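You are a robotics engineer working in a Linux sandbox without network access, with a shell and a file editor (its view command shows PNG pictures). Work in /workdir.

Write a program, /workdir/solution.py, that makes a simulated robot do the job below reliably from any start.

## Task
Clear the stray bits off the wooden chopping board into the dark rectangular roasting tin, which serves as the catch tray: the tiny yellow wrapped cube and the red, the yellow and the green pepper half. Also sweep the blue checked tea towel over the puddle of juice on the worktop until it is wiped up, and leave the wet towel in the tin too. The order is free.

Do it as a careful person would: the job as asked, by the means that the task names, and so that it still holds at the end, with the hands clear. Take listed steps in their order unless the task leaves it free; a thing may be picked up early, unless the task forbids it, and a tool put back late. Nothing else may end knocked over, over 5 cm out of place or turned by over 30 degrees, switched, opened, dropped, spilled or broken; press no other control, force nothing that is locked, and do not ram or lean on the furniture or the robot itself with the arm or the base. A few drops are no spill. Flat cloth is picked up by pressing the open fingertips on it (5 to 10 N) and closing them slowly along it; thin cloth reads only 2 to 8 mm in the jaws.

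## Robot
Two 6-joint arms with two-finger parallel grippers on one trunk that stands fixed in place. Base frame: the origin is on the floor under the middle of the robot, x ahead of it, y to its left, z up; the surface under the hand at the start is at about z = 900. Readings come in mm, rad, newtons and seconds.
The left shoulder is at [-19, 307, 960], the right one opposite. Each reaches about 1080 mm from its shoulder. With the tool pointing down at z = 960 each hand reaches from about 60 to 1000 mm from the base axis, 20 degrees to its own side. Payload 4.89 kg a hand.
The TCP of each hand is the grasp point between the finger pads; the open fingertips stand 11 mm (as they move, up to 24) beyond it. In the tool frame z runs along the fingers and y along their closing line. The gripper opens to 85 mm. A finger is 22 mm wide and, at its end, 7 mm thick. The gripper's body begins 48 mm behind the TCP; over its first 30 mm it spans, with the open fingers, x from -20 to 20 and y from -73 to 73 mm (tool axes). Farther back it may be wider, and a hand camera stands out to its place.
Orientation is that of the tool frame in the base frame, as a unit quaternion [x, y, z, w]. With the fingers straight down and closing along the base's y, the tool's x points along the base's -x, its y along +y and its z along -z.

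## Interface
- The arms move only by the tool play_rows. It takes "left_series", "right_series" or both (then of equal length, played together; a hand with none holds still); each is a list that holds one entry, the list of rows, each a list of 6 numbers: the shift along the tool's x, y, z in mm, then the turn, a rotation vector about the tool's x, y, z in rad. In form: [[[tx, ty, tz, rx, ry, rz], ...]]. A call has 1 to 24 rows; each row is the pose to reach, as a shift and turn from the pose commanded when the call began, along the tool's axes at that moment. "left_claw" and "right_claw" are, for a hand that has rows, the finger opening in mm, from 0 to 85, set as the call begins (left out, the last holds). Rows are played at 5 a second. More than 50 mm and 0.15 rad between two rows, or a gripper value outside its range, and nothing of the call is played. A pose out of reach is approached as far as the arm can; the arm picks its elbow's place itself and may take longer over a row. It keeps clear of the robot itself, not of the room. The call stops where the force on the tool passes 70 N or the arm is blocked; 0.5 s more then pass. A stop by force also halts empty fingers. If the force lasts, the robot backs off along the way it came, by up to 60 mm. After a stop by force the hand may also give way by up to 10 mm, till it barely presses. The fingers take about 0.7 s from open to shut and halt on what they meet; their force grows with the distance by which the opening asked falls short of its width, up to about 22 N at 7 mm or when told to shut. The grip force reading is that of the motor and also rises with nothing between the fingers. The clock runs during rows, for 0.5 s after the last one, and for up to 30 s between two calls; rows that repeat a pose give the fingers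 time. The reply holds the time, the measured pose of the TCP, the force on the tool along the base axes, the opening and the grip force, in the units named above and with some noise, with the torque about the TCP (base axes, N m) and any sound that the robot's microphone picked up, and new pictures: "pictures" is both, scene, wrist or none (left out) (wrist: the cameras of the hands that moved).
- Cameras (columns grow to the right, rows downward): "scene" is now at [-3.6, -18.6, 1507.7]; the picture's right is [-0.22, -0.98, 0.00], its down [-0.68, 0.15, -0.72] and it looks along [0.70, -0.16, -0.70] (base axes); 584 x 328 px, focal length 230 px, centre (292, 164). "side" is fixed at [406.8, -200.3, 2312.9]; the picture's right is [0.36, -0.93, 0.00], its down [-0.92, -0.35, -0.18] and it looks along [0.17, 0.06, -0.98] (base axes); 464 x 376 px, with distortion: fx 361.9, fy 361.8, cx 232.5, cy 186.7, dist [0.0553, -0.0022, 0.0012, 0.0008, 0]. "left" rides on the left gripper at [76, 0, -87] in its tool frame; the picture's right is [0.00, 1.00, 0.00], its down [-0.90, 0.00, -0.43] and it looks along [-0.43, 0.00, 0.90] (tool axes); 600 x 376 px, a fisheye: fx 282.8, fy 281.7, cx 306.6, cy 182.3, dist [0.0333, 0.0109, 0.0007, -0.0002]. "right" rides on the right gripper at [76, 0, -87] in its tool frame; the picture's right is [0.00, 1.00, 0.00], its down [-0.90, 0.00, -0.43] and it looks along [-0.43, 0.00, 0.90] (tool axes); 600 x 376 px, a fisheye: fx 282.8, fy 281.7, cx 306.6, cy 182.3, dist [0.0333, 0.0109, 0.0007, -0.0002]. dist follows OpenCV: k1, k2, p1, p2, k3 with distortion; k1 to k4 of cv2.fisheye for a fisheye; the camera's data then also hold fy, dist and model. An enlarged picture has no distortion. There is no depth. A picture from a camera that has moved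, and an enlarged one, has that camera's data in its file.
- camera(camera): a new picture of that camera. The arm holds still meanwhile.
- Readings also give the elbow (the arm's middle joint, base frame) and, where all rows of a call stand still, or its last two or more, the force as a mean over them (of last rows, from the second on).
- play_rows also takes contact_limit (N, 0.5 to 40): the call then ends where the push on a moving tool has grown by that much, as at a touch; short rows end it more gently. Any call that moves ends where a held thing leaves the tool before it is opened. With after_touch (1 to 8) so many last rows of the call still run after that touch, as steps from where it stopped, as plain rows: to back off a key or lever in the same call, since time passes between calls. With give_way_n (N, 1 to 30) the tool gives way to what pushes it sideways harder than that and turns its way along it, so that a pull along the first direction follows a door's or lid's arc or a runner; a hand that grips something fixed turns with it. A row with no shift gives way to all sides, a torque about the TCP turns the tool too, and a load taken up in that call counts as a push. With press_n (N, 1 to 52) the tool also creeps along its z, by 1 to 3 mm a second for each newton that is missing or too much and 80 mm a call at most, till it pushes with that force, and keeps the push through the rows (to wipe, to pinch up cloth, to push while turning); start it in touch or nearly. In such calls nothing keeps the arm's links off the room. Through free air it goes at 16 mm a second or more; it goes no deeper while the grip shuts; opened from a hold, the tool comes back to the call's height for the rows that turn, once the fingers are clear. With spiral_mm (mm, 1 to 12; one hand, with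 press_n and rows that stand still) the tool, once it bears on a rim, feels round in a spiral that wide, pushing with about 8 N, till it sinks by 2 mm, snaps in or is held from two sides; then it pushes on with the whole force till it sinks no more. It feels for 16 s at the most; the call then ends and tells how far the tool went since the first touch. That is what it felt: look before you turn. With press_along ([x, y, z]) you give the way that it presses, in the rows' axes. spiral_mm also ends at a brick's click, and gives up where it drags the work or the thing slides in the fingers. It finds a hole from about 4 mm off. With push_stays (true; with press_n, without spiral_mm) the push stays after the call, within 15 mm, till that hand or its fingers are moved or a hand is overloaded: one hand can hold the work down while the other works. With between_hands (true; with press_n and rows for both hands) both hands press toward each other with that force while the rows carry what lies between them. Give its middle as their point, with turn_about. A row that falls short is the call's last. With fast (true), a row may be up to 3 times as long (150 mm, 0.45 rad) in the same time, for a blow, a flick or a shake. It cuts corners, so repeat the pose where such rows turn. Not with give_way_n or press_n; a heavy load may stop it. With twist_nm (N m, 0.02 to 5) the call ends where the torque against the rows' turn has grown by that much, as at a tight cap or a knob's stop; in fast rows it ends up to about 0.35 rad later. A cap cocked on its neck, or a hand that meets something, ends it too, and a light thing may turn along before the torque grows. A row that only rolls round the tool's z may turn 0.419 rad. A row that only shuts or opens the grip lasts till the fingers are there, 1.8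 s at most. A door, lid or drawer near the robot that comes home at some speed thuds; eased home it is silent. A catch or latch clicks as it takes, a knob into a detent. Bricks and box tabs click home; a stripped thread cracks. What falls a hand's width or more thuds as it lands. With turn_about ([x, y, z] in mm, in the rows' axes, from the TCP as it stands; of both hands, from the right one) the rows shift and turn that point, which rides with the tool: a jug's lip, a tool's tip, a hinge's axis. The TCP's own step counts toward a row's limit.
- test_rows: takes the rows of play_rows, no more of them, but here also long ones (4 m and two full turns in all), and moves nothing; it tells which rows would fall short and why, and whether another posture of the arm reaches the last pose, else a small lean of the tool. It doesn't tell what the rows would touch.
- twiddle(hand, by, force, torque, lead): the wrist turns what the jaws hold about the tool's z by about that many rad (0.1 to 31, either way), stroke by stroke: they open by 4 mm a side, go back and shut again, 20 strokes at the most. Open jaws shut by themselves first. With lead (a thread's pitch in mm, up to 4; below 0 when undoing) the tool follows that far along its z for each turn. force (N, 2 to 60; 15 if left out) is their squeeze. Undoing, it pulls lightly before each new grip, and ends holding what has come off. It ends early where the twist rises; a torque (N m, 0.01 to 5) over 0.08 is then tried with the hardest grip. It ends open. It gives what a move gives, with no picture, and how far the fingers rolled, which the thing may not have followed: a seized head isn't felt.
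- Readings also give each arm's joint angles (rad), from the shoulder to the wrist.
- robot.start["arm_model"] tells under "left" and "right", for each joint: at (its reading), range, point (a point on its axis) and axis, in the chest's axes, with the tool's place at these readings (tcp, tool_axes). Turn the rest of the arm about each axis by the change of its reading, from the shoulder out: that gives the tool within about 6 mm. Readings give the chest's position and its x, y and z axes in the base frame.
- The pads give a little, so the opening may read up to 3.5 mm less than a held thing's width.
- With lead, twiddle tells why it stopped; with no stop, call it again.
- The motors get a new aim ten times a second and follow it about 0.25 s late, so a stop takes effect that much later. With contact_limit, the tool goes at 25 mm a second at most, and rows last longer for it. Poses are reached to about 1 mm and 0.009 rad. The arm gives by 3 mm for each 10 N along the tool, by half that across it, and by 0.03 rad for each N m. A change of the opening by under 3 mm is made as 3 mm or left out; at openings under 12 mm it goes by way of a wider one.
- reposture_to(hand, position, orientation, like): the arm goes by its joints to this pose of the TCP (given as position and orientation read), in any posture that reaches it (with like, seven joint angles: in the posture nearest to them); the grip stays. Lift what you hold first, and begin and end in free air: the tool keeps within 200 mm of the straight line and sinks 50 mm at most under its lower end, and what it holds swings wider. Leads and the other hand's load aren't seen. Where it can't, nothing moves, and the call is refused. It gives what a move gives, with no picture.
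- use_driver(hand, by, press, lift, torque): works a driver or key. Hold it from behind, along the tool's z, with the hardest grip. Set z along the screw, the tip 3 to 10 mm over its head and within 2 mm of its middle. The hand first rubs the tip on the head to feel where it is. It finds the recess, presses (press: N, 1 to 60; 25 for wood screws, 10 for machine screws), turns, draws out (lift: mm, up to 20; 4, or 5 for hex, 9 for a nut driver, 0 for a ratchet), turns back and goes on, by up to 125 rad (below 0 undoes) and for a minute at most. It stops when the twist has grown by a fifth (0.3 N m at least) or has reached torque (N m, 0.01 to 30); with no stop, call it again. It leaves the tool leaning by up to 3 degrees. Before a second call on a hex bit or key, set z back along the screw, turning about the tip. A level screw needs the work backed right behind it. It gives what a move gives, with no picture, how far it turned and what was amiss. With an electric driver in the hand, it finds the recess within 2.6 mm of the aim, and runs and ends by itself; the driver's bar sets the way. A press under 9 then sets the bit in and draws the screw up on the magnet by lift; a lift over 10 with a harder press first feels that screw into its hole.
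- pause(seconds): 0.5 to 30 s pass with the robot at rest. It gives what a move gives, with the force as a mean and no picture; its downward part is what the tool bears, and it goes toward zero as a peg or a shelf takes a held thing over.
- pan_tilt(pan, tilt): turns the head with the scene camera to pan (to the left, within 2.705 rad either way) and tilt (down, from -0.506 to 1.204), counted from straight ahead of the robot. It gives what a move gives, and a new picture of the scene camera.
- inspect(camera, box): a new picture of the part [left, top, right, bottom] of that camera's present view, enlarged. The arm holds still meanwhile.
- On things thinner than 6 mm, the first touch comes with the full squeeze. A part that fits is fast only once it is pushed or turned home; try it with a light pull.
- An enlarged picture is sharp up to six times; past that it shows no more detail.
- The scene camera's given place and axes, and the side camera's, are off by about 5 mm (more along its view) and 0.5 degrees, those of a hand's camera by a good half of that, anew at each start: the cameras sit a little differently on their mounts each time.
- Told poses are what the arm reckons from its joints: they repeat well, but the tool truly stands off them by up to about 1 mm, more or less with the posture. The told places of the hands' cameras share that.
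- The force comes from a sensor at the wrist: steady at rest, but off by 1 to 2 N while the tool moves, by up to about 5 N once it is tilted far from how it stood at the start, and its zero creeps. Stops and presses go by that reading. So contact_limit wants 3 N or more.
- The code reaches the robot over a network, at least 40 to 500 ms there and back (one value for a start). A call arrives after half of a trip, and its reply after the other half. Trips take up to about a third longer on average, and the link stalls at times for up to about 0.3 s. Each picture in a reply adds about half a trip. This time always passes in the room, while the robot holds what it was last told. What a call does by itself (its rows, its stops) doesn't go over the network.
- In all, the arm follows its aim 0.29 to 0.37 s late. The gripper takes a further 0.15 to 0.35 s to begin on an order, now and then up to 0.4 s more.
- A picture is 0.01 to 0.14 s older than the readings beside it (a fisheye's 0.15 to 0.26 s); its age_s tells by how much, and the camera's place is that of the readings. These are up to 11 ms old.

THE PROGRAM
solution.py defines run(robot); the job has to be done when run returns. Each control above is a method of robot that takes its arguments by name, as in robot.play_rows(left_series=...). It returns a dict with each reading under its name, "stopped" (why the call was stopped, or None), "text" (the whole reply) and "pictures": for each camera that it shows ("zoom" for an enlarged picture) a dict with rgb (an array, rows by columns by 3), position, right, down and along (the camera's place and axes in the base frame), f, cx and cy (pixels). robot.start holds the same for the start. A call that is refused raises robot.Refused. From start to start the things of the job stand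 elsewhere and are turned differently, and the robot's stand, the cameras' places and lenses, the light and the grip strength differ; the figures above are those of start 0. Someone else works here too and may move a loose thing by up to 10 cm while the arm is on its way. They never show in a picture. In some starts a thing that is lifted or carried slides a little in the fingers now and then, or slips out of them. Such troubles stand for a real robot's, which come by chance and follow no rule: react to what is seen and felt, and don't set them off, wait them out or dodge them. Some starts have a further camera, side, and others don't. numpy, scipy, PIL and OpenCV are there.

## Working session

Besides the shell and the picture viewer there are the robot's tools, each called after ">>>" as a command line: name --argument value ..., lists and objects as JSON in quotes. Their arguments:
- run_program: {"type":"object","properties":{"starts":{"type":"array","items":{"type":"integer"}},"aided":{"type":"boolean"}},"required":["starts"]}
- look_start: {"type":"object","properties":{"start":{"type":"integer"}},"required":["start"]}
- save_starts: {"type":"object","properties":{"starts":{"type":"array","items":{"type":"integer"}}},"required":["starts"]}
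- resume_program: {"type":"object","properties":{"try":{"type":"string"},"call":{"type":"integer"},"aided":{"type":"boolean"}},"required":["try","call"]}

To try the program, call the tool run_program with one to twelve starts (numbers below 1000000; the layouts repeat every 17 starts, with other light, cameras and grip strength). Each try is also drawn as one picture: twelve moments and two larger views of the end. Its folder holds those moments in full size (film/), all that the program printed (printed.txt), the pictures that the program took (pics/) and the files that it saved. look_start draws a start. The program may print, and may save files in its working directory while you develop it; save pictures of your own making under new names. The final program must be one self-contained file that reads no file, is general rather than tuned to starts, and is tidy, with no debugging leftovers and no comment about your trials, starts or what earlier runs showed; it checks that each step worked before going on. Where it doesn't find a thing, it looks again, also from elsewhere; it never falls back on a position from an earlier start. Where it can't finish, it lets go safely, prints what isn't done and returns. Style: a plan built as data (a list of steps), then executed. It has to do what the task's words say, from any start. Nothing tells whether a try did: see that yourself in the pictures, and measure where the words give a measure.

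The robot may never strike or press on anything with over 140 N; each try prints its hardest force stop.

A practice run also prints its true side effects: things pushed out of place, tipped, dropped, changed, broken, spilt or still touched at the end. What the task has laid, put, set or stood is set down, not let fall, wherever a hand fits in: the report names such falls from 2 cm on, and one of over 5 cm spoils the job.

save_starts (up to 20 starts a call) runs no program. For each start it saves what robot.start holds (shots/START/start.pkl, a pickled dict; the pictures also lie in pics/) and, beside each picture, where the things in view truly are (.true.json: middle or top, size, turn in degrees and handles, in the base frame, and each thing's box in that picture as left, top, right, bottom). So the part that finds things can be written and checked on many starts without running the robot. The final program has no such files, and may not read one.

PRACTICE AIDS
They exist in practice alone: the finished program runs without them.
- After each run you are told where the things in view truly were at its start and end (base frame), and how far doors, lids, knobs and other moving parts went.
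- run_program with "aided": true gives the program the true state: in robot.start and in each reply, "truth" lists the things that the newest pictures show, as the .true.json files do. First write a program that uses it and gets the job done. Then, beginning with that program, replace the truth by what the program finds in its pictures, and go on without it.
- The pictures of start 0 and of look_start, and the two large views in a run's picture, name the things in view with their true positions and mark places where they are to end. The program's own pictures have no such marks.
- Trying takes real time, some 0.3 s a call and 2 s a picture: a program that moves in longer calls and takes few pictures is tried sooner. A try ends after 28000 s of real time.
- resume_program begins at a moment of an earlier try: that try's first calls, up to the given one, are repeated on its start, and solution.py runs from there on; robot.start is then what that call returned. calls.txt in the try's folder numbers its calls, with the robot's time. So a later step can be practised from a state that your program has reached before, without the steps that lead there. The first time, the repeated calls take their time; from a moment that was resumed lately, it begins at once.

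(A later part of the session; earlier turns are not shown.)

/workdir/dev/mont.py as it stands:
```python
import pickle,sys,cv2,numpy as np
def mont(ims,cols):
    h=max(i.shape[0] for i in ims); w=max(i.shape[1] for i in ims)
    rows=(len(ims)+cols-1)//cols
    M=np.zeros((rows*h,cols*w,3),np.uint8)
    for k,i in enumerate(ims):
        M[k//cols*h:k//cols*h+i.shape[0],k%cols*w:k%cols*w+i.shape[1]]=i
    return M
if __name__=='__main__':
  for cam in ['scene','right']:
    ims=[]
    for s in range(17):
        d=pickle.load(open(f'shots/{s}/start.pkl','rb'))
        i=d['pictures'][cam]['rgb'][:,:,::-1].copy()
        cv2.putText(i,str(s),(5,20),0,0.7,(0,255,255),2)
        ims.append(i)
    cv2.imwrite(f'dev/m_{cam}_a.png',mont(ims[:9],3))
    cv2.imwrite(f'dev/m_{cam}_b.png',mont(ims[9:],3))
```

```bash
cd /workdir && cat dev/p1_vision.py
```

```text
"""Clear a chopping board into a roasting tin, wipe up a puddle and leave the towel in the tin.

The right hand does the work. Every picture is redrawn as a top view in base millimetres, in
which things are found by colour, texture and size. Lengths are in mm, angles in rad.
"""
import math
from contextlib import suppress
from dataclasses import dataclass
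from functools import partial
from typing import Callable

import cv2
import numpy as np
from scipy import ndimage, optimize
from scipy.spatial.transform import Rotation

WORKTOP_Z = 900.0                       # first guess; measured once the camera is calibrated
BOARD_SIZE, BOARD_HEIGHT = (367.0, 248.0), 18.0
TIN_SIZE, TIN_HEIGHT, TIN_FLOOR = (350.0, 270.0), 65.0, 4.0
TIN_RIM, TIN_HANDLE = 8.0, 28.0
USUAL_STONE = (-0.8, 4.8)               # blueness and brightness of the worktop in ordinary light
MAX_OPENING = 85.0
FINGER_WIDTH = 22.0
UNDER_RIM_LEAN = 0.5
CAMERA_AXES = ("right", "down", "along")


@dataclass(frozen=True)
class Kind:
    """What a bit looks like, and how high it is seen and held above what it lies on."""
    colour: str
    area: tuple
    length: tuple
    outline_height: float
    tip_height: float


CUBE = "yellow cube"
KINDS = {
    CUBE: Kind("wrapper", (450, 1500), (26, 50), 6.0, 2.5),
    "red pepper half": Kind("red", (1500, 4300), (54, 90), 25.0, 6.0),
    "yellow pepper half": Kind("yellow", (2400, 5400), (58, 94), 27.0, 6.0),
    "green pepper half": Kind("green", (2400, 6200), (62, 110), 26.0, 6.0),
}


# ------------------------------------------------------------------------------ geometry

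def unit(angle):
    return np.array([math.cos(angle), math.sin(angle)])


def distance(a, b):
    """The distance of two points on the plan."""
    return math.hypot(a[0] - b[0], a[1] - b[1])


def half_turn(angle):
    """The angle of the same line within a quarter turn of zero."""
    return (angle + math.pi / 2) % math.pi - math.pi / 2


def attitude(yaw=0.0, lean=0.0):
    """Fingers down and closing along the base's y, then leant to point ahead, then turned."""
    return Rotation.from_euler("ZY", [yaw, -lean]) * Rotation.from_quat([0, 1, 0, 0])


def tip_reach(opening):
    """How far the fingertips stand beyond the TCP at this opening."""
    return float(np.interp(opening, [0, 25, 40, 56, 72, 85], [24.5, 24, 22.8, 20.3, 16.2, 11]))


@dataclass
class Rectangle:
    centre: np.ndarray
    angle: float
    size: tuple

    @property
    def axes(self):
        return np.array([unit(self.angle), unit(self.angle + math.pi / 2)])

    def to_base(self, local):
        return self.centre + np.asarray(local) @ self.axes

    def to_local(self, points):
        return (np.asarray(points) - self.centre) @ self.axes.T

    def depth(self, points):
        """How far points lie inside the outline; negative outside."""
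        return (np.array(self.size) / 2 - np.abs(self.to_local(points))).min(axis=-1)

    def outward(self, point):
        """The way out through the side that is nearest to a point."""
        local = self.to_local(point)
        axis = np.argmax(np.abs(local) - np.array(self.size) / 2)
        return self.axes[axis] * math.copysign(1, local[axis])

    def ends(self, gaps):
        """Points that lie by these gaps beyond either end of the second axis."""
        return self.to_base([(across * self.size[0] / 2, side * (self.size[1] / 2 + gap))
                             for side in (-1, 1) for across in (-1, 0, 1) for gap in gaps])


def project(picture, points):
    """The columns and rows at which a camera shows points."""
    rays = np.asarray(points, float) - picture["position"]
    x, y, z = (rays @ picture[axis] for axis in CAMERA_AXES)
    if picture.get("model") == "fisheye":
        radius = np.hypot(x, y) + 1e-9
        angle = np.arctan2(radius, z)
        scale = angle * np.polyval([*picture["dist"][::-1], 1], angle ** 2) / radius
    else:
        scale = 1 / np.maximum(z, 1e-3)
    return (picture["f"] * x * scale + picture["cx"],
            picture.get("fy", picture["f"]) * y * scale + picture["cy"])


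def hidden_by_hand(picture, points):
    """Which points the gripper hides from its own camera."""
    tcp, rotation, opening = picture["hand"]
    camera = (picture["position"] - tcp) @ rotation.as_matrix()
    rays = (points - picture["position"]) @ rotation.as_matrix()
    reach = (FINGER_WIDTH / 2 + 2 - camera[0]) / np.minimum(rays[..., 0], -1e-3)
    y, z = np.abs(camera[1] + reach * rays[..., 1]), camera[2] + reach * rays[..., 2]
    finger = (y > 0.35 * opening - 4) & (y < opening / 2 + 16) & (z < tip_reach(opening) + 4)
    return finger | ((y > opening / 2) & (y < 90) & (z < -5)) | (z < -32)


class TopView:
    """A picture redrawn on a level plane: columns run along the base's x, rows along its y."""

    def __init__(self, picture, centre, radius, z, grain=1.0):
        self.z, self.grain, self.eye = z, grain, picture["position"]
        self.origin = np.asarray(centre[:2], float) - radius
        steps = np.arange(0, 2 * radius, grain)
        self.xy = self.origin + np.dstack(np.meshgrid(steps, steps))
        points = np.dstack([self.xy, np.full(self.xy.shape[:2], z)])
        u, v = (a.astype(np.float32) for a in project(picture, points))
        rgb = picture["rgb"].astype(np.float32)
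        shrink = grain * picture["f"] / math.dist(self.eye, [*centre[:2], z])
        rgb = cv2.GaussianBlur(rgb, (0, 0), max(0.5, 0.45 * shrink))
        self.rgb = cv2.remap(rgb, u, v, cv2.INTER_LINEAR, borderMode=cv2.BORDER_REPLICATE)
        self.valid = (u > 1) & (v > 1) & (u < rgb.shape[1] - 2) & (v < rgb.shape[0] - 2)
        if picture.get("model") == "fisheye":
            self.valid &= np.hypot(u - picture["cx"], v - picture["cy"]) < 1.1 * picture["f"]
        if "hand" in picture:
            self.valid &= ~hidden_by_hand(picture, points)
        red, self.light, blue = np.moveaxis(np.log(self.rgb + 6), 2, 0)
        self.redness, self.yellowness = red - self.light, self.light - blue
        # Stone, wood, metal and their shadows all have a tint near zero, in warm or cool light.
        self.tint = self.yellowness - 2 * self.redness
        if self.valid.any():
            self.tint -= np.median(self.tint[self.valid])

    def blur(self, image, mm):
        return cv2.GaussianBlur(image.astype(np.float32), (0, 0), mm / self.grain)

    def morph(self, mask, operation, mm):
        width = 2 * round(mm / self.grain / 2) + 1
        disc = cv2.getStructuringElement(cv2.MORPH_ELLIPSE, (width, width))
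        return cv2.morphologyEx(mask.astype(np.uint8), operation, disc) > 0

    def grow(self, mask, mm):
        return self.morph(mask, cv2.MORPH_DILATE, 2 * mm)

    def solid(self, mask, gap, neck):
        """The mask with gaps and holes filled and with thin parts taken off."""
        filled = ndimage.binary_fill_holes(self.morph(mask & self.valid, cv2.MORPH_CLOSE, gap))
        return self.morph(filled, cv2.MORPH_OPEN, neck)

    def area(self, mask):
        return float(mask.sum()) * self.grain ** 2

    def blobs(self, mask, least_area):
        labels, count = ndimage.label(mask)
        areas = np.bincount(labels.ravel(), minlength=count + 1) * self.grain ** 2
        return [labels == k for k in range(1, count + 1) if areas[k] >= least_area]

    def whole(self, blob):
        """Whether a blob lies all in view."""
        seen = ndimage.binary_erosion(self.valid, iterations=2)
        return (blob & ~seen).sum() * self.grain < 6

    def outline(self, blob):
        contours, _ = cv2.findContours(blob.astype(np.uint8), cv2.RETR_EXTERNAL, cv2.CHAIN_APPROX_NONE)
        return self.origin + max(contours, key=len)[:, 0] * self.grain

    def at_height(self, points, z):
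        """Where points of this view truly are if they lie at another height."""
        return self.eye[:2] + (points - self.eye[:2]) * (self.eye[2] - z) / (self.eye[2] - self.z)

    def shown_at(self, points, z):
        """Where this view shows points that lie at another height."""
        return self.eye[:2] + (points - self.eye[:2]) * (self.eye[2] - self.z) / (self.eye[2] - z)

    def sample(self, image, points):
        columns, rows = np.moveaxis((points - self.origin) / self.grain, -1, 0)
        return ndimage.map_coordinates(np.asarray(image, np.float32), [rows, columns], order=1, mode="nearest")

    def room(self, free):
        """The distance to the nearest place that is not free; negative within such places."""
        return self.grain * (ndimage.distance_transform_edt(free) - ndimage.distance_transform_edt(~free))

    def speckle(self):
        """The usual fine contrast round each place: high on granite, low on smooth things."""
        fine = np.abs(self.light - self.blur(self.light, 4))
        window = 2 * round(7 / self.grain) + 1
        return cv2.medianBlur(np.clip(fine * 1000, 0, 255).astype(np.uint8), window) / 1000


# ------------------------------------------------------------------------------ finding things

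def fit_box(view, feature, size, height, step, expected=None):
    """The box with its top in the view's plane within whose outline a feature rises by about a step.

    Gives its rectangle and how much of the outline is borne out, from 0 to 1. A box that is partly
    hidden fits in several ways, so an expected place is given up only for a clearly better one.
    """
    rise = np.dstack(np.gradient(view.blur(feature, 3))[::-1]) * 8 / (view.grain * step)
    rise /= np.sqrt(1 + (rise ** 2).sum(axis=2, keepdims=True))
    rise[view.grow(~view.valid, 8)] = 0
    edges = [(np.roll([side * size[axis] / 2, along], axis), np.roll([-side, 0.0], axis))
             for axis in (0, 1) for side in (-1, 1)
             for along in np.arange(20 - size[1 - axis] / 2, size[1 - axis] / 2 - 19, 4)]
    places, normals = (np.array(part) for part in zip(*edges))
    middle = view.xy.mean(axis=(0, 1))

    def silhouette(box):
        top, inward = box.to_base(places), normals @ box.axes
        foot = view.shown_at(top, view.z - height)
        return np.where(((foot - top) * inward).sum(axis=1, keepdims=True) < 0, foot, top), inward

    def best_place(angle):
        points, inward = silhouette(Rectangle(middle, angle, size))
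        cells = np.round((points - middle) / view.grain).astype(int)
        half = np.abs(cells).max()
        kernel = np.zeros((2 * half + 1, 2 * half + 1, 2), np.float32)
        np.add.at(kernel, (cells[:, 1] + half, cells[:, 0] + half), inward)
        score = sum(cv2.filter2D(rise[..., k], -1, kernel[..., k], borderType=cv2.BORDER_CONSTANT)
                    for k in (0, 1))
        return score.max(), *view.xy.reshape(-1, 2)[score.argmax()], angle

    def misfit(guess):
        points, inward = silhouette(Rectangle(guess[:2], guess[2] / 200, size))
        return -sum(view.sample(rise[..., k], points) @ inward[:, k] for k in (0, 1)) / len(points)

    def refine(x, y, angle):
        start = np.array([x, y, 200 * angle])
        result = optimize.minimize(misfit, start, method="Nelder-Mead",
                                   options={"initial_simplex": start + 4 * np.eye(4, 3), "xatol": 0.2})
        return Rectangle(result.x[:2], result.x[2] / 200 % math.pi, size), -result.fun

    best = refine(*max(best_place(angle) for angle in np.radians(np.arange(0, 180, 3)))[1:])
    unmoved = expected and refine(*expected.centre, expected.angle)
    return unmoved if unmoved and unmoved[1] > best[1] - 0.1 else best


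def stands_out(view, feature, box, step):
    """Whether a feature is clearly higher just inside a rectangle than round it."""
    depth = box.depth(view.xy)
    inside, around = (view.valid & (np.abs(depth - middle) < 15) for middle in (20, -30))
    return inside.any() and around.any() and np.median(feature[inside]) > np.median(feature[around]) + step


def find_tin(picture, near, radius, worktop, expected=None):
    view = TopView(picture, near, radius, worktop + TIN_HEIGHT, 3.0)
    rim, quality = fit_box(view, -view.light, tuple(side - TIN_RIM for side in TIN_SIZE), TIN_HEIGHT, 0.5, expected)
    if quality < 0.3 or not stands_out(view, -view.light, rim, 0.25):
        return None
    return Rectangle(rim.centre, rim.angle, TIN_SIZE)


def find_board(picture, near, radius, worktop):
    view = TopView(picture, near, radius, worktop + BOARD_HEIGHT, 3.0)
    warmth = view.redness + view.yellowness
    board, quality = fit_box(view, warmth, BOARD_SIZE, 0.0, 0.3)
    return board if quality > 0.3 and stands_out(view, warmth, board, 0.2) else None


@dataclass
class Patch:
    """A flat thing as one top view shows it."""
    view: TopView
    mask: np.ndarray

    @property
    def points(self):
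        return self.view.xy[self.mask]

    @property
    def centre(self):
        return self.points.mean(axis=0)

    @property
    def angle(self):
        """The direction of its long side."""
        _, (width, height), degrees = cv2.minAreaRect(self.view.outline(self.mask).astype(np.float32))
        return half_turn(math.radians(degrees + (90 if width < height else 0)))


def cloth_mask(view):
    """What is checked with blue, judged against the stone; where glare lights it up, a paler blue will do."""
    blueness = -2 * view.yellowness - view.redness
    stone = view.valid & (view.speckle() > 0.035) & (blueness < -0.3)
    usual = np.median([blueness[stone], view.light[stone]], axis=1) if view.area(stone) > 5000 else USUAL_STONE
    blueness, bright = blueness - usual[0], view.light > usual[1] - 0.55
    cloth = view.solid(view.morph(blueness > np.where(bright, 0.88, 1.1), cv2.MORPH_OPEN, 7), 30, 14)
    return ndimage.binary_propagation(cloth & view.morph(blueness > 1.25, cv2.MORPH_OPEN, 7), mask=cloth)


def find_towel(picture, near, radius, z):
    view = TopView(picture, near, radius, z, 2.0)
    blobs = view.blobs(cloth_mask(view), 8000)
    return Patch(view, max(blobs, key=np.sum)) if blobs else None


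def juice_mask(view):
    """What has the faint yellow tint of juice."""
    tint = view.blur(view.tint, 2.5)
    return view.valid & (tint > 0.12) & ~view.grow(cloth_mask(view), 8)


def juice_left(picture, puddle):
    """How many square millimetres of a puddle are still wet; None if its place is not in plain view."""
    view = TopView(picture, puddle.centre, 120, puddle.view.z, 2.0)
    place = puddle.view.sample(puddle.mask, view.xy) > 0.5
    if (place & (~view.valid | view.grow(cloth_mask(view), 8))).sum() > 0.03 * place.sum():
        return None
    return view.area(view.morph(juice_mask(view), cv2.MORPH_OPEN, 4) & view.grow(place, 15))


def find_puddle(picture, near, radius, worktop, boxes):
    """The largest smooth, tinted patch off the boxes that has speckled worktop of like brightness round it."""
    view = TopView(picture, near, radius, worktop, 2.0)
    speckle = view.speckle()
    for blob in sorted(view.blobs(view.solid(juice_mask(view), 8, 8), 800), key=np.sum, reverse=True):
        patch, ring = Patch(view, blob), view.grow(blob, 30) & ~view.grow(blob, 10) & view.valid
        if any(box.depth(patch.centre) > -25 for box in boxes):
            continue
        if not view.whole(blob) or np.percentile(view.tint[blob], 90) > 0.6:
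            continue
        if np.abs(np.percentile(view.light[ring], [25, 75]) - np.median(view.light[blob])).max() > 0.5:
            continue
        if abs(np.median(view.redness[ring]) - np.median(view.redness[blob])) > 0.15:
            continue
        if np.median(speckle[blob]) < 0.6 * np.percentile(speckle[ring], 25):
            return patch
    return None


@dataclass
class Bit:
    name: str
    view: TopView
    mask: np.ndarray
    outline: np.ndarray
    centre: np.ndarray
    support: float
    full_size: bool                     # else it has tumbled, is partly hidden or only resembles the bit


def colour_masks(view):
    """For each colour of the bits, the solid shapes that have it."""
    tint = np.where(view.yellowness > 0, view.tint, 0)
    vivid = tint > 0.4
    mostly_green = view.blur(vivid & (view.redness < 0.1), 6) > 0.5 * view.blur(vivid, 6)
    masks = {
        "red": view.solid((view.tint < -0.6) & (view.redness > 0.55), 5, 9),
        "green": view.solid((tint > 0.55) & mostly_green, 5, 15),
        "yellow": view.solid(vivid & ~mostly_green, 5, 21),
    }
    large = np.zeros_like(view.valid)
    for mask in masks.values():
        for blob in view.blobs(mask, KINDS[CUBE].area[1]):
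            large |= blob
    masks["wrapper"] = view.solid((tint > 0.3) & ~view.grow(large, 3), 17, 7)
    return masks


def find_bits(view, support_at):
    """Everything in a view that has the colour and size of one of the bits."""
    masks = colour_masks(view)
    bits = []
    for name, kind in KINDS.items():
        for blob in view.blobs(masks[kind.colour], 0.6 * kind.area[0]):
            support = support_at(view.at_height(view.xy[blob].mean(axis=0), view.z + kind.outline_height))
            outline = view.at_height(view.outline(blob), support + kind.outline_height)
            polygon = outline.astype(np.float32)
            area, length = cv2.contourArea(polygon), 2 * cv2.minEnclosingCircle(polygon)[1]
            if not (0.6 * kind.area[0] < area < kind.area[1] and 0.8 * kind.length[0] < length < kind.length[1]):
                continue
            if not view.whole(blob) or area < 0.85 * cv2.contourArea(cv2.convexHull(polygon)):
                continue
            if name == CUBE and np.percentile(view.tint[blob], 90) < 0.5:
                continue
            centre = view.at_height(view.xy[blob].mean(axis=0), support + kind.outline_height)
            full_size = area > kind.area[0] and length > kind.length[0]
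            bits.append(Bit(name, view, blob, outline, centre, support, full_size))
    return bits


@dataclass
class Grasp:
    centre: np.ndarray
    yaw: float
    lean: float
    width: float
    opening: float
    z: float
    cost: float

    @property
    def rotation(self):
        return attitude(self.yaw, self.lean)

    def approach(self, z):
        """The TCP at a height on its way in along the fingers."""
        return np.array([*self.centre - unit(self.yaw) * math.tan(self.lean) * (z - self.z + 12), z])


def room_round(bit, board):
    """Maps of the room to other things and to anything that is not bare board."""
    view = bit.view
    own = view.grow(bit.mask, 6) | ~view.valid
    on_board = board.depth(view.xy)
    plain = np.abs(view.blur(view.tint, 1)) < 0.25
    sharp = np.abs(view.light - view.blur(view.light, 2)) > 0.07
    sharp = view.solid(sharp & ~own & (on_board > 4), 9, 3)
    wood = plain & ~sharp & (on_board > 0)
    stone = plain & (view.speckle() > 0.035) & (on_board < 0)
    free = view.morph(wood | stone | own, cv2.MORPH_CLOSE, 3)
    return view.room(free), view.room(wood | own)


def plan_grasp(bit, board, tin, failures, keep_yaw=None):
    """The way to close the fingers on a bit that is narrow, square to its sides, roomy and untried.

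    For a bit that lies under the tin's overhanging rim, the hand leans in from outside.
    """
    kind, view = KINDS[bit.name], bit.view
    room, bare_room = room_round(bit, board)
    local = bit.outline - bit.centre
    avoid = [grasp.yaw for grasp in failures if distance(grasp.centre, bit.centre) < 15]
    under_rim = tin.depth(bit.outline).max() > -22 and board.depth(bit.centre) < 25
    outward = tin.outward(bit.centre)

    def sides(yaw, shift, half):
        across, closing = local @ unit(yaw), local @ unit(yaw + math.pi / 2)
        strip = closing[np.abs(across - np.clip(shift, across.min() + 1, across.max() - 1)) <= half]
        return np.array([strip.min(), strip.max()])

    grasps = []
    for yaw in np.radians(np.arange(-90, 90, 3)):
        if under_rim and abs(unit(yaw) @ outward) < 0.85:
            continue
        for shift in (0.0,) if bit.name == CUBE else (-8.0, -4.0, 0.0, 4.0, 8.0):
            low, high = sides(yaw, shift, FINGER_WIDTH / 2)
            width = high - low
            opening = min(MAX_OPENING, width + 22)
            centre = bit.centre + shift * unit(yaw) + (low + high) / 2 * unit(yaw + math.pi / 2)
            slant = (sides(yaw, shift + 7, 3) - sides(yaw, shift - 7, 3)) / 14
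            tipping = width - min(np.ptp(sides(yaw + turn, shift, FINGER_WIDTH / 2)) for turn in (-0.2, 0, 0.2))
            hand = Rectangle(centre, yaw, (FINGER_WIDTH, opening))
            fingers = view.shown_at(hand.ends((3, 10)), bit.support + kind.outline_height)
            on_ledge = board.depth(bit.centre) <= 0 and board.depth(hand.ends((0, 9))).max() > -3
            tip_height = BOARD_HEIGHT + 2 if on_ledge else kind.tip_height
            cost = (0.3 * width + 2.5 * max(0, width - 70) + 6 * max(0, width - 77) + 0.6 * abs(shift)
                    + 22 * abs(slant[1] - slant[0]) + 10 * abs(slant.sum()) + 2.5 * tipping
                    + 1.5 * np.clip(10 - view.sample(room, fingers).min(), 0, 25)
                    + 0.5 * np.clip(10 - view.sample(bare_room, fingers).min(), 0, 20)
                    + (1 if under_rim else 3) * np.clip(tin.depth(hand.ends((30,))).max() + 10, 0, 40)
                    + 6 * max(0, tip_height + 8 - kind.outline_height) * on_ledge
                    + sum(30 for other in avoid if abs(half_turn(yaw - other)) < 0.3))
            if keep_yaw is not None:
                cost += min(8, 15 * abs(half_turn(yaw - keep_yaw)))
            aim = yaw if keep_yaw is None else keep_yaw + half_turn(yaw - keep_yaw)
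            lean = -math.copysign(UNDER_RIM_LEAN, unit(aim) @ outward) if under_rim else 0.0
            z = bit.support + tip_height + tip_reach(width) * math.cos(lean) + FINGER_WIDTH / 2 * abs(math.sin(lean))
            grasps.append(Grasp(centre, aim, lean, width, opening, z, cost))
    return min(grasps, key=lambda grasp: grasp.cost)


def remounted(picture, correction):
    """The picture with its camera shifted and turned along and about its own axes."""
    axes = np.array([picture[axis] for axis in CAMERA_AXES])
    turned = Rotation.from_rotvec(correction[3:6]).as_matrix().T @ axes
    return {**picture, "position": picture["position"] + correction[:3] @ axes, **dict(zip(CAMERA_AXES, turned))}


def calibrate(pictures, centre, worktop):
    """The camera's mounting error and the worktop's height that make views of the stone agree."""
    patch, slack = 18, 24
    views = [TopView(picture, centre, 150, worktop) for picture in pictures]
    fine = [view.light - view.blur(view.light, 6) for view in views]
    matches = []
    for k in range(1, len(views)):
        usable = ~views[0].grow(~(views[0].valid & views[k].valid), patch + 8)
        for row in range(patch + slack, 300 - patch - slack, 20):
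            for column in range(patch + slack, 300 - patch - slack, 20):
                if not usable[row, column]:
                    continue
                wanted, searched = (image[row - half:row + half + 1, column - half:column + half + 1]
                                    for image, half in ((fine[0], patch), (fine[k], patch + slack)))
                score = cv2.matchTemplate(searched, wanted, cv2.TM_CCOEFF_NORMED)
                j, i = np.unravel_index(score.argmax(), score.shape)
                if score[j, i] > 0.7 and 0 < min(i, j) and max(i, j) < 2 * slack:
                    lines = score[j, i - 1:i + 2], score[j - 1:j + 2, i]
                    peak = np.array([i, j]) + [(a - c) / (2 * (a - 2 * b + c)) for a, b, c in lines]
                    place = views[0].xy[row, column]
                    matches.append((k, *place, *(place + peak - slack)))
    if len(matches) < 60 or len({match[0] for match in matches}) < 2:
        return None
    matches = np.array(matches)

    def landing(k, places, guess):
        told, true = pictures[k], remounted(pictures[k], guess)
        rays = np.c_[places, np.full(len(places), worktop)] - told["position"]
        rays = rays @ np.array([told[a] for a in CAMERA_AXES]).T @ np.array([true[a] for a in CAMERA_AXES])
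        return true["position"][:2] + rays[:, :2] * (worktop + guess[6] - true["position"][2]) / rays[:, 2:]

    def misfit(guess):
        pairs = [(k, matches[matches[:, 0] == k]) for k in range(1, len(views))]
        return np.concatenate([(landing(0, pair[:, 1:3], guess) - landing(k, pair[:, 3:5], guess)).ravel()
                               for k, pair in pairs])

    spread = np.array([3, 3, 3, 0.005, 0.005, 0.005, 4])
    result = optimize.least_squares(lambda guess: np.r_[misfit(guess), 2 * guess / spread], np.zeros(7),
                                    x_scale=spread, loss="soft_l1")
    if np.median(np.abs(misfit(result.x))) > 1.0:
        return None
    return result.x[:6], worktop + result.x[6]
```

```bash
cd /workdir && sed -n 305,395p dev/p2_job.py; cat dev/grip2.py; cat dev/trace.py; ls; ls runs 2>/dev/null | tail -30
```

```text
    def calibrate_camera(self):
        """Look at the stone round the puddle from several sides, which also outlines the puddle."""
        if self.puddle is None:
            raise Unfinished("no open stretch of worktop is known")
        centre = self.puddle.centre
        pictures = [self.look_over(centre, 150, height, lean, yaw)
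                    for height, lean, yaw in ((230, 0, 0), (200, 0, -1.1), (200, -0.35, 0), (260, 0.2, 1.1))]
        result = calibrate(pictures, centre, self.worktop)
        if result is None:
            raise Unfinished("the views of the worktop do not agree")
        self.arm.correction, self.worktop = result
        picture = remounted(pictures[0], self.arm.correction)
        self.puddle = find_puddle(picture, centre, 150, self.worktop, [self.tin, self.board]) or self.puddle

    def measure_tin(self):
        """Measure the tin with the hand camera, and turn the head to keep watch on it."""
        self.look_at_tin()
        x, y = self.tin.centre
        eye = self.robot.start["pictures"]["scene"]["position"]
        self.robot.pan_tilt(pan=math.atan2(y, x), tilt=min(1.2, math.atan2(eye[2] - self.worktop, math.hypot(x, y))))
        tin = self.tin_by_head()
        if tin and distance(tin.centre, self.tin.centre) < 45:
            self.head_shift = self.tin.centre - tin.centre

    def look_at_board(self, lean=0.0):
        """Outline the board; gives its top view and the bits that lie on it."""
        picture = self.look_over(self.board.centre, 260, lean=lean)
        self.board = find_board(picture, self.board.centre, 330, self.worktop) or self.board
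        view = TopView(picture, self.board.centre, 300, self.worktop + BOARD_HEIGHT)
        bits = find_bits(view, self.support_at)
        return view, [bit for bit in bits if bit.full_size and self.board.depth(bit.centre) > 0]

    def measure_board(self):
        """Note where the bits lie, and what else has their colours."""
        for lean in (0.0, 0.25):
            view, bits = self.look_at_board(lean)
            masks = colour_masks(view)
            masks["wrapper"] |= masks["yellow"]
            for bit in bits:
                others = masks[KINDS[bit.name].colour] & (self.board.depth(view.xy) < 0) & ~view.grow(bit.mask, 5)
                self.last_seen[bit.name], self.look_alikes[bit.name] = bit.centre, view.xy[others]
            if all(name in self.last_seen for name in KINDS):
                return

    # ---- the bits

    def clear(self, name):
        failures = []
        self.stowed.pop(name, None)
        for _ in range(7):
            bit = self.locate_bit(name)
            if self.in_tin(bit.centre):
                self.stowed[name] = self.tin.to_local(bit.centre)
                return
            grip_height = self.pick(bit, failures)
            if grip_height and self.set_down(grip_height) and name in self.count_bits_in_tin():
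                return
        raise Unfinished(f"the {name} could not be moved")

    def locate_bit(self, name):
        """Look for a bit where it was last seen, then on the board and in the tin, then all round."""
        last = self.last_seen.get(name, self.board.centre)
        views = [(last, 0.0), (self.board.centre, 0.0), (self.tin.centre, 0.0), (last, -0.5), (last, 0.3)]
        views += [(last + 200 * unit(k * math.pi / 2), 0.2) for k in range(4)]
        for place, lean in views:
            bit = self.bits_in(self.look_over(place, 230, lean=lean), place, 240).get(name)
            if bit:
                self.last_seen[name] = bit.centre
                return bit
        raise Unfinished(f"the {name} is nowhere to be seen")

    def aim(self, bit, failures):
        """Hover over a bit and correct the grasp from there; gives bit and grasp once they agree."""
        grasp = plan_grasp(bit, self.board, self.tin, failures)
        for _ in range(4):
            if not self.travel(grasp.approach(self.worktop + HOVER_HEIGHT), grasp.rotation, grasp.opening):
                break
            picture = self.arm.close_picture([*bit.centre, bit.support + 15], 105)
            bit = self.bits_in(picture, bit.centre, 125).get(bit.name)
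            if bit is None:
                break
            self.last_seen[bit.name] = bit.centre
            before, grasp = grasp, plan_grasp(bit, self.board, self.tin, failures, grasp.yaw)
            turn = (before.rotation.inv() * grasp.rotation).magnitude()
            if distance(grasp.centre, before.centre) < 12 and turn < 0.35:
                return bit, grasp
        return None, grasp

    def pick(self, bit, failures):
        """Grip and lift a bit; gives the height of the TCP over the bit's underside, or None."""
import numpy as np
PLAN = [(t, b) for t in (19.0, 19.8, 20.4) for b in (25.2, 26, 27, 28, 29, 30, 32, 34, 38, 46) for _ in range(2)]
def run(robot):
    def claw(w):
        return robot.play_rows(right_series=[[[0, 0, 0, 0, 0, 0]]], right_claw=float(w))
    rng = np.random.default_rng(0); last = None
    for k, (target, before) in enumerate(PLAN):
        if k:
            t0 = claw(before + rng.uniform(0, 0.8))["t"]
        else:
            t0 = robot.start["t"]
        r = claw(target)
        if target != last:
            print(f"\n{target}:", end=""); last = target
        print(f" {before}>{r['right_opening']}/{r['right_grasp_force']}" + ("!" if r.get("stopped") else ""), end="")
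        if r["right_opening"] < 21.3 and r["right_grasp_force"] < 8:
            print(" crushed"); return


# ---- dev tracing (not part of the final program)
import functools, time as _time
_LOG = open("trace.txt", "w", buffering=1)
def _fmt(x):
    if isinstance(x, Rectangle): return f"Rect({x.centre.round().tolist()}, {math.degrees(x.angle):.0f})"
    if isinstance(x, Grasp): return f"Grasp({x.centre.round(1).tolist()}, yaw {math.degrees(x.yaw):.0f}, lean {x.lean}, w {x.width:.1f}, z {x.z:.1f}, cost {x.cost:.0f})"
    if isinstance(x, Bit): return f"{x.name}@{x.centre.round().tolist()} a{cv2.contourArea(x.outline.astype(np.float32)):.0f}"
    if isinstance(x, Patch): return f"Patch({x.centre.round().tolist()}, a{x.view.area(x.mask):.0f})"
    if isinstance(x, TopView): return "view"
    if isinstance(x, np.ndarray): return str(x.round(4 if abs(x).max() < 10 else 0).tolist())
    if isinstance(x, (list, tuple)): return "[" + ", ".join(map(_fmt, x)) + "]"
    if isinstance(x, dict): return "pic" if "rgb" in x else "{" + ", ".join(f"{k}: {_fmt(v)}" for k, v in x.items()) + "}"
    if isinstance(x, float): return f"{x:.2f}"
    return str(x)
def _spy(f, name):
    @functools.wraps(f)
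    def g(*a, **k):
        t0 = _time.process_time()
        r = f(*a, **k)
        print(f"   # {name} -> {_fmt(r)}", f"({_time.process_time()-t0:.1f}s)" if _time.process_time()-t0 > 1 else "", file=_LOG)
        return r
    return g
for _n in "find_tin find_board find_towel find_puddle find_bits plan_grasp calibrate juice_left".split():
    globals()[_n] = _spy(globals()[_n], _n)
for _n in "choose_pinch towel_still_lies towel_is_in_tin pick set_down".split():
    setattr(Job, _n, _spy(getattr(Job, _n), _n))
class _Robot:
    def __init__(self, robot): self._r, self._n = robot, 0
    def __getattr__(self, name):
        f = getattr(self._r, name)
        if name in ("start", "Refused"): return f
        def g(**k):
            r = f(**k); self._n += 1
            if name == "play_rows":
                s = "right" if "right_series" in k else "left"
                x, y, _ = Rotation.from_quat(r[s + "_orientation"]).apply([0, 1, 0])
                o = {a.split("_")[-1 if "claw" in a else 0]: round(b, 1) for a, b in k.items() if "series" not in a}
                extra = [l for l in r["text"].splitlines() if not l.startswith(("t:", "left", "right", "chest", "head", "stopped"))]
                print(self._n, "t", r["t"], r[s + "_position"], "yaw", round(math.degrees(math.atan2(-x, y))), "q1", r[s + "_joint angles"][0], "F", r[s + "_contact_force"], "op", r[s + "_opening"], "g", r[s + "_grasp_force"], o or "", (r["stopped"] or "").replace("the force on the tool changed by as much as was asked", "TOUCH").split("; the commanded")[0], " | ".join(extra)[:200], file=_LOG)
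            else:
                print(self._n, name, k, file=_LOG)
            return r
        return g
def _step(action, title):
    import traceback
    print("==", title, file=_LOG)
    try: action()
    except Exception:
        traceback.print_exc(file=_LOG); raise
_make_plan = make_plan
def make_plan(job):
    plan = _make_plan(job)
    for st in plan:
        st.action = functools.partial(_step, st.action, st.title)
    return plan
_run = run
def run(robot):
    _run(_Robot(robot))

import pickle as _pk, os as _os
_cnt = [0]
_seen = Arm.seen_by_hand
def _save(self, picture):
    p = _seen(self, picture); _cnt[0] += 1
    _pk.dump({**p, "hand": (p["hand"][0], p["hand"][1].as_quat(), p["hand"][2])}, open(f"pk_{_cnt[0]:03d}.pkl", "wb"))
    print(f"   (pk {_cnt[0]})", file=_LOG)
    return p
Arm.seen_by_hand = _save
__pycache__
dev
pics
runs
shots
solution.py
start0
026_start82
026_start83
026_start84
026_start85
026_start86
026_start87
026_start88
026_start89
026_start90
026_start91
027_start80
028_start100
028_start101
028_start102
028_start103
028_start92
028_start93
028_start94
028_start95
028_start96
028_start97
028_start98
028_start99
029_start98
030_start98
031_start98
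032_start98
033_start98
034_start98
035_start98
```

```bash
cd /workdir && cat dev/endm.py; python dev/endm.py 028
```

```text
# for each run: puddle before, puddle place at the end, tin at the end (from the program's own zoom pictures)
import sys,glob,cv2; sys.path.insert(0,'/workdir/dev')
from mont import mont
ims=[]
for r in sorted(glob.glob(f'runs/{sys.argv[1]}_start*'),key=lambda r:int(r.split('start')[1])):
    z=sorted(glob.glob(r+'/pics/*zoom.png'))
    for f in (z[0],z[-1],z[-2]):
        im=cv2.resize(cv2.imread(f),(200,200),interpolation=cv2.INTER_AREA); cv2.putText(im,r.split('start')[1],(4,14),0,0.5,(0,255,255),1); ims.append(im)
cv2.imwrite('dev/v.png',mont(ims,9))
```

View /workdir/dev/v.png

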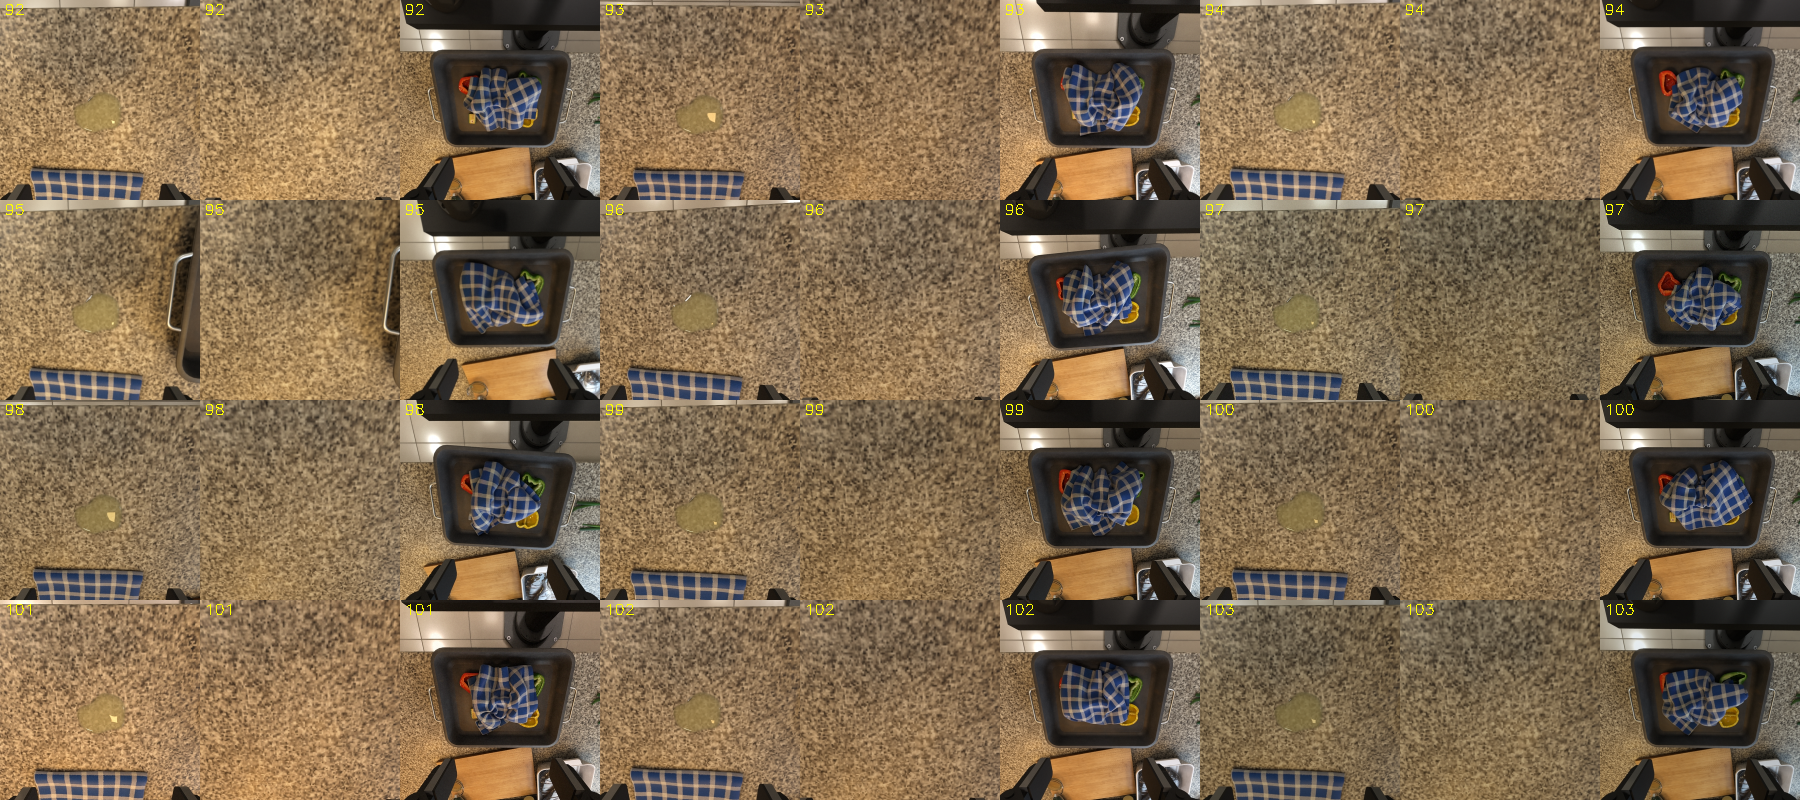

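```bash
cd /workdir && ls runs/*/trace.txt | wc -l; ls runs/*/trace.txt | sed 's/runs\///; s/_start.*//' | uniq -c; f=$(ls runs/*/trace.txt | tail -1); echo $f; grep -n -A22 "== put the yellow cube" $f | cut -c1-200; cat runs/028_start98/calls.txt | sed -n 20,40p | cut -c1-250
```

```text
47
      4 010
      9 012
      7 013
      4 014
     12 015
      4 019
      6 023
      1 027
runs/027_start80/trace.txt
45:== put the yellow cube in the tin
46-20 t 42.7 [670.8, -338.9, 1251.0] yaw 0 q1 -0.087 F [-0.3, 0.1, 0.3] op 85.1 g 0.0 {'claw': 85.0}  
47-21 inspect {'camera': 'right', 'box': [162, 0, 449, 235]}
48-   (pk 9)
49-   # find_bits -> [yellow cube@[670.0, -339.0] a765, red pepper half@[618.0, -265.0] a2989, yellow pepper half@[701.0, -188.0] a4011, green pepper half@[771.0, -297.0] a4620] 
50-   # plan_grasp -> Grasp([669.5, -338.9], yaw -27, lean 0.0, w 24.3, z 945.3, cost 8) 
51-22 t 46.4 [670.1, -339.5, 1046.3] yaw -26 q1 -0.087 F [0.0, 0.2, 0.4] op 46.0 g 0.2 {'claw': 46.3}  
52-23 inspect {'camera': 'right', 'box': [176, 13, 436, 263]}
53-   (pk 10)
54-   # find_bits -> [yellow cube@[670.0, -339.0] a792, red pepper half@[618.0, -266.0] a2913] 
55-   # plan_grasp -> Grasp([669.5, -338.8], yaw -27, lean 0.0, w 24.4, z 945.3, cost 8) 
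56-24 t 48.3 [668.9, -338.9, 1031.5] yaw -27 q1 -0.089 F [-0.5, 0.0, 0.5] op 46.0 g 0.0 {'claw': 46.4}  
57-25 t 53.5 [670.7, -338.6, 945.2] yaw -27 q1 -0.086 F [-0.3, 0.5, 0.3] op 46.0 g 0.0 {'contact': 4}  
58-26 t 55.0 [670.6, -338.6, 945.2] yaw -27 q1 -0.086 F [-0.3, 0.5, 0.4] op 40.1 g 0.1 {'claw': 40.2}  
59-27 t 56.4 [670.6, -338.6, 945.2] yaw -27 q1 -0.086 F [-0.4, 0.3, 0.5] op 34.0 g 0.1 {'claw': 34.0}  
60-28 t 57.9 [670.6, -338.6, 945.2] yaw -27 q1 -0.086 F [-0.4, 0.5, 0.3] op 27.9 g 0.0 {'claw': 27.8}  
61-29 t 59.7 [670.6, -338.6, 945.2] yaw -27 q1 -0.086 F [-0.3, 0.6, 0.4] op 25.3 g 0.1 {'claw': 24.7}  
62-30 t 61.4 [670.6, -338.6, 945.2] yaw -27 q1 -0.086 F [-0.1, 0.5, 0.6] op 23.2 g 4.4 {'claw': 21.6}  
63-31 t 63.3 [670.6, -338.6, 945.3] yaw -27 q1 -0.086 F [-0.2, 0.3, 0.7] op 22.8 g 11.2 {'claw': 18.5}  
64-32 t 66.0 [669.9, -338.7, 1020.8] yaw -27 q1 -0.087 F [-0.4, 0.1, -0.1] op 22.8 g 11.6   
65-   # pick -> 26.54 
66-33 t 69.3 [429.6, -339.2, 1020.2] yaw 1 q1 -0.15 F [0.1, -0.4, 0.0] op 22.8 g 11.1   
67-34 camera {'camera': 'scene'}
20 36.9 s play_rows
21 37.0 s inspect
22 38.2 s play_rows
23 43.2 s play_rows
24 44.5 s play_rows
25 45.9 s play_rows
26 47.0 s play_rows
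27 48.6 s play_rows
28 50.5 s play_rows
29 51.4 s play_rows
30 52.7 s play_rows
31 55.0 s play_rows
32 58.3 s play_rows
33 58.4 s camera
34 64.6 s play_rows
35 66.6 s play_rows
36 68.9 s play_rows
37 71.8 s play_rows
38 71.9 s inspect
39 75.6 s play_rows
40 75.6 s inspect
```

```bash
cd /workdir; ls dev
```

```text
__pycache__
around.py
audit.py
base.py
calchk.py
calsens.py
cands.pkl
cur.py
e1.py
e2.py
e20.py
e21.py
e22.py
e3.py
e4.py
endm.py
grip1.py
grip2.py
headchk.py
headjit.py
headjit2.py
headjit3.py
headtest.py
headtest2.py
m_right_a.png
m_right_b.png
m_scene_a.png
m_scene_b.png
mkstress.py
mm.py
mont.py
ortho.py
p1_v013.py
p1_v025.py
p1_vision.py
p2_job.py
p2_job_v1.py
p2_v013.py
p2_v016.py
p2_v025.py
peek.py
pkm.py
shift.py
solution_v016.py
solution_v025.py
solution_v028.py
stress.py
summ.py
t1.py
t10.py
t11.py
t12.py
t2.py
t20.py
t21.py
t22.py
t23.py
t24.py
t3.py
t4.py
t5.py
t6.py
t7.py
t8.py
t9.py
trace.py
v.png
v007.py
v1.py
v2.png
v2.py
v3.py
v4.py
wipe_h.py
zm.py
```

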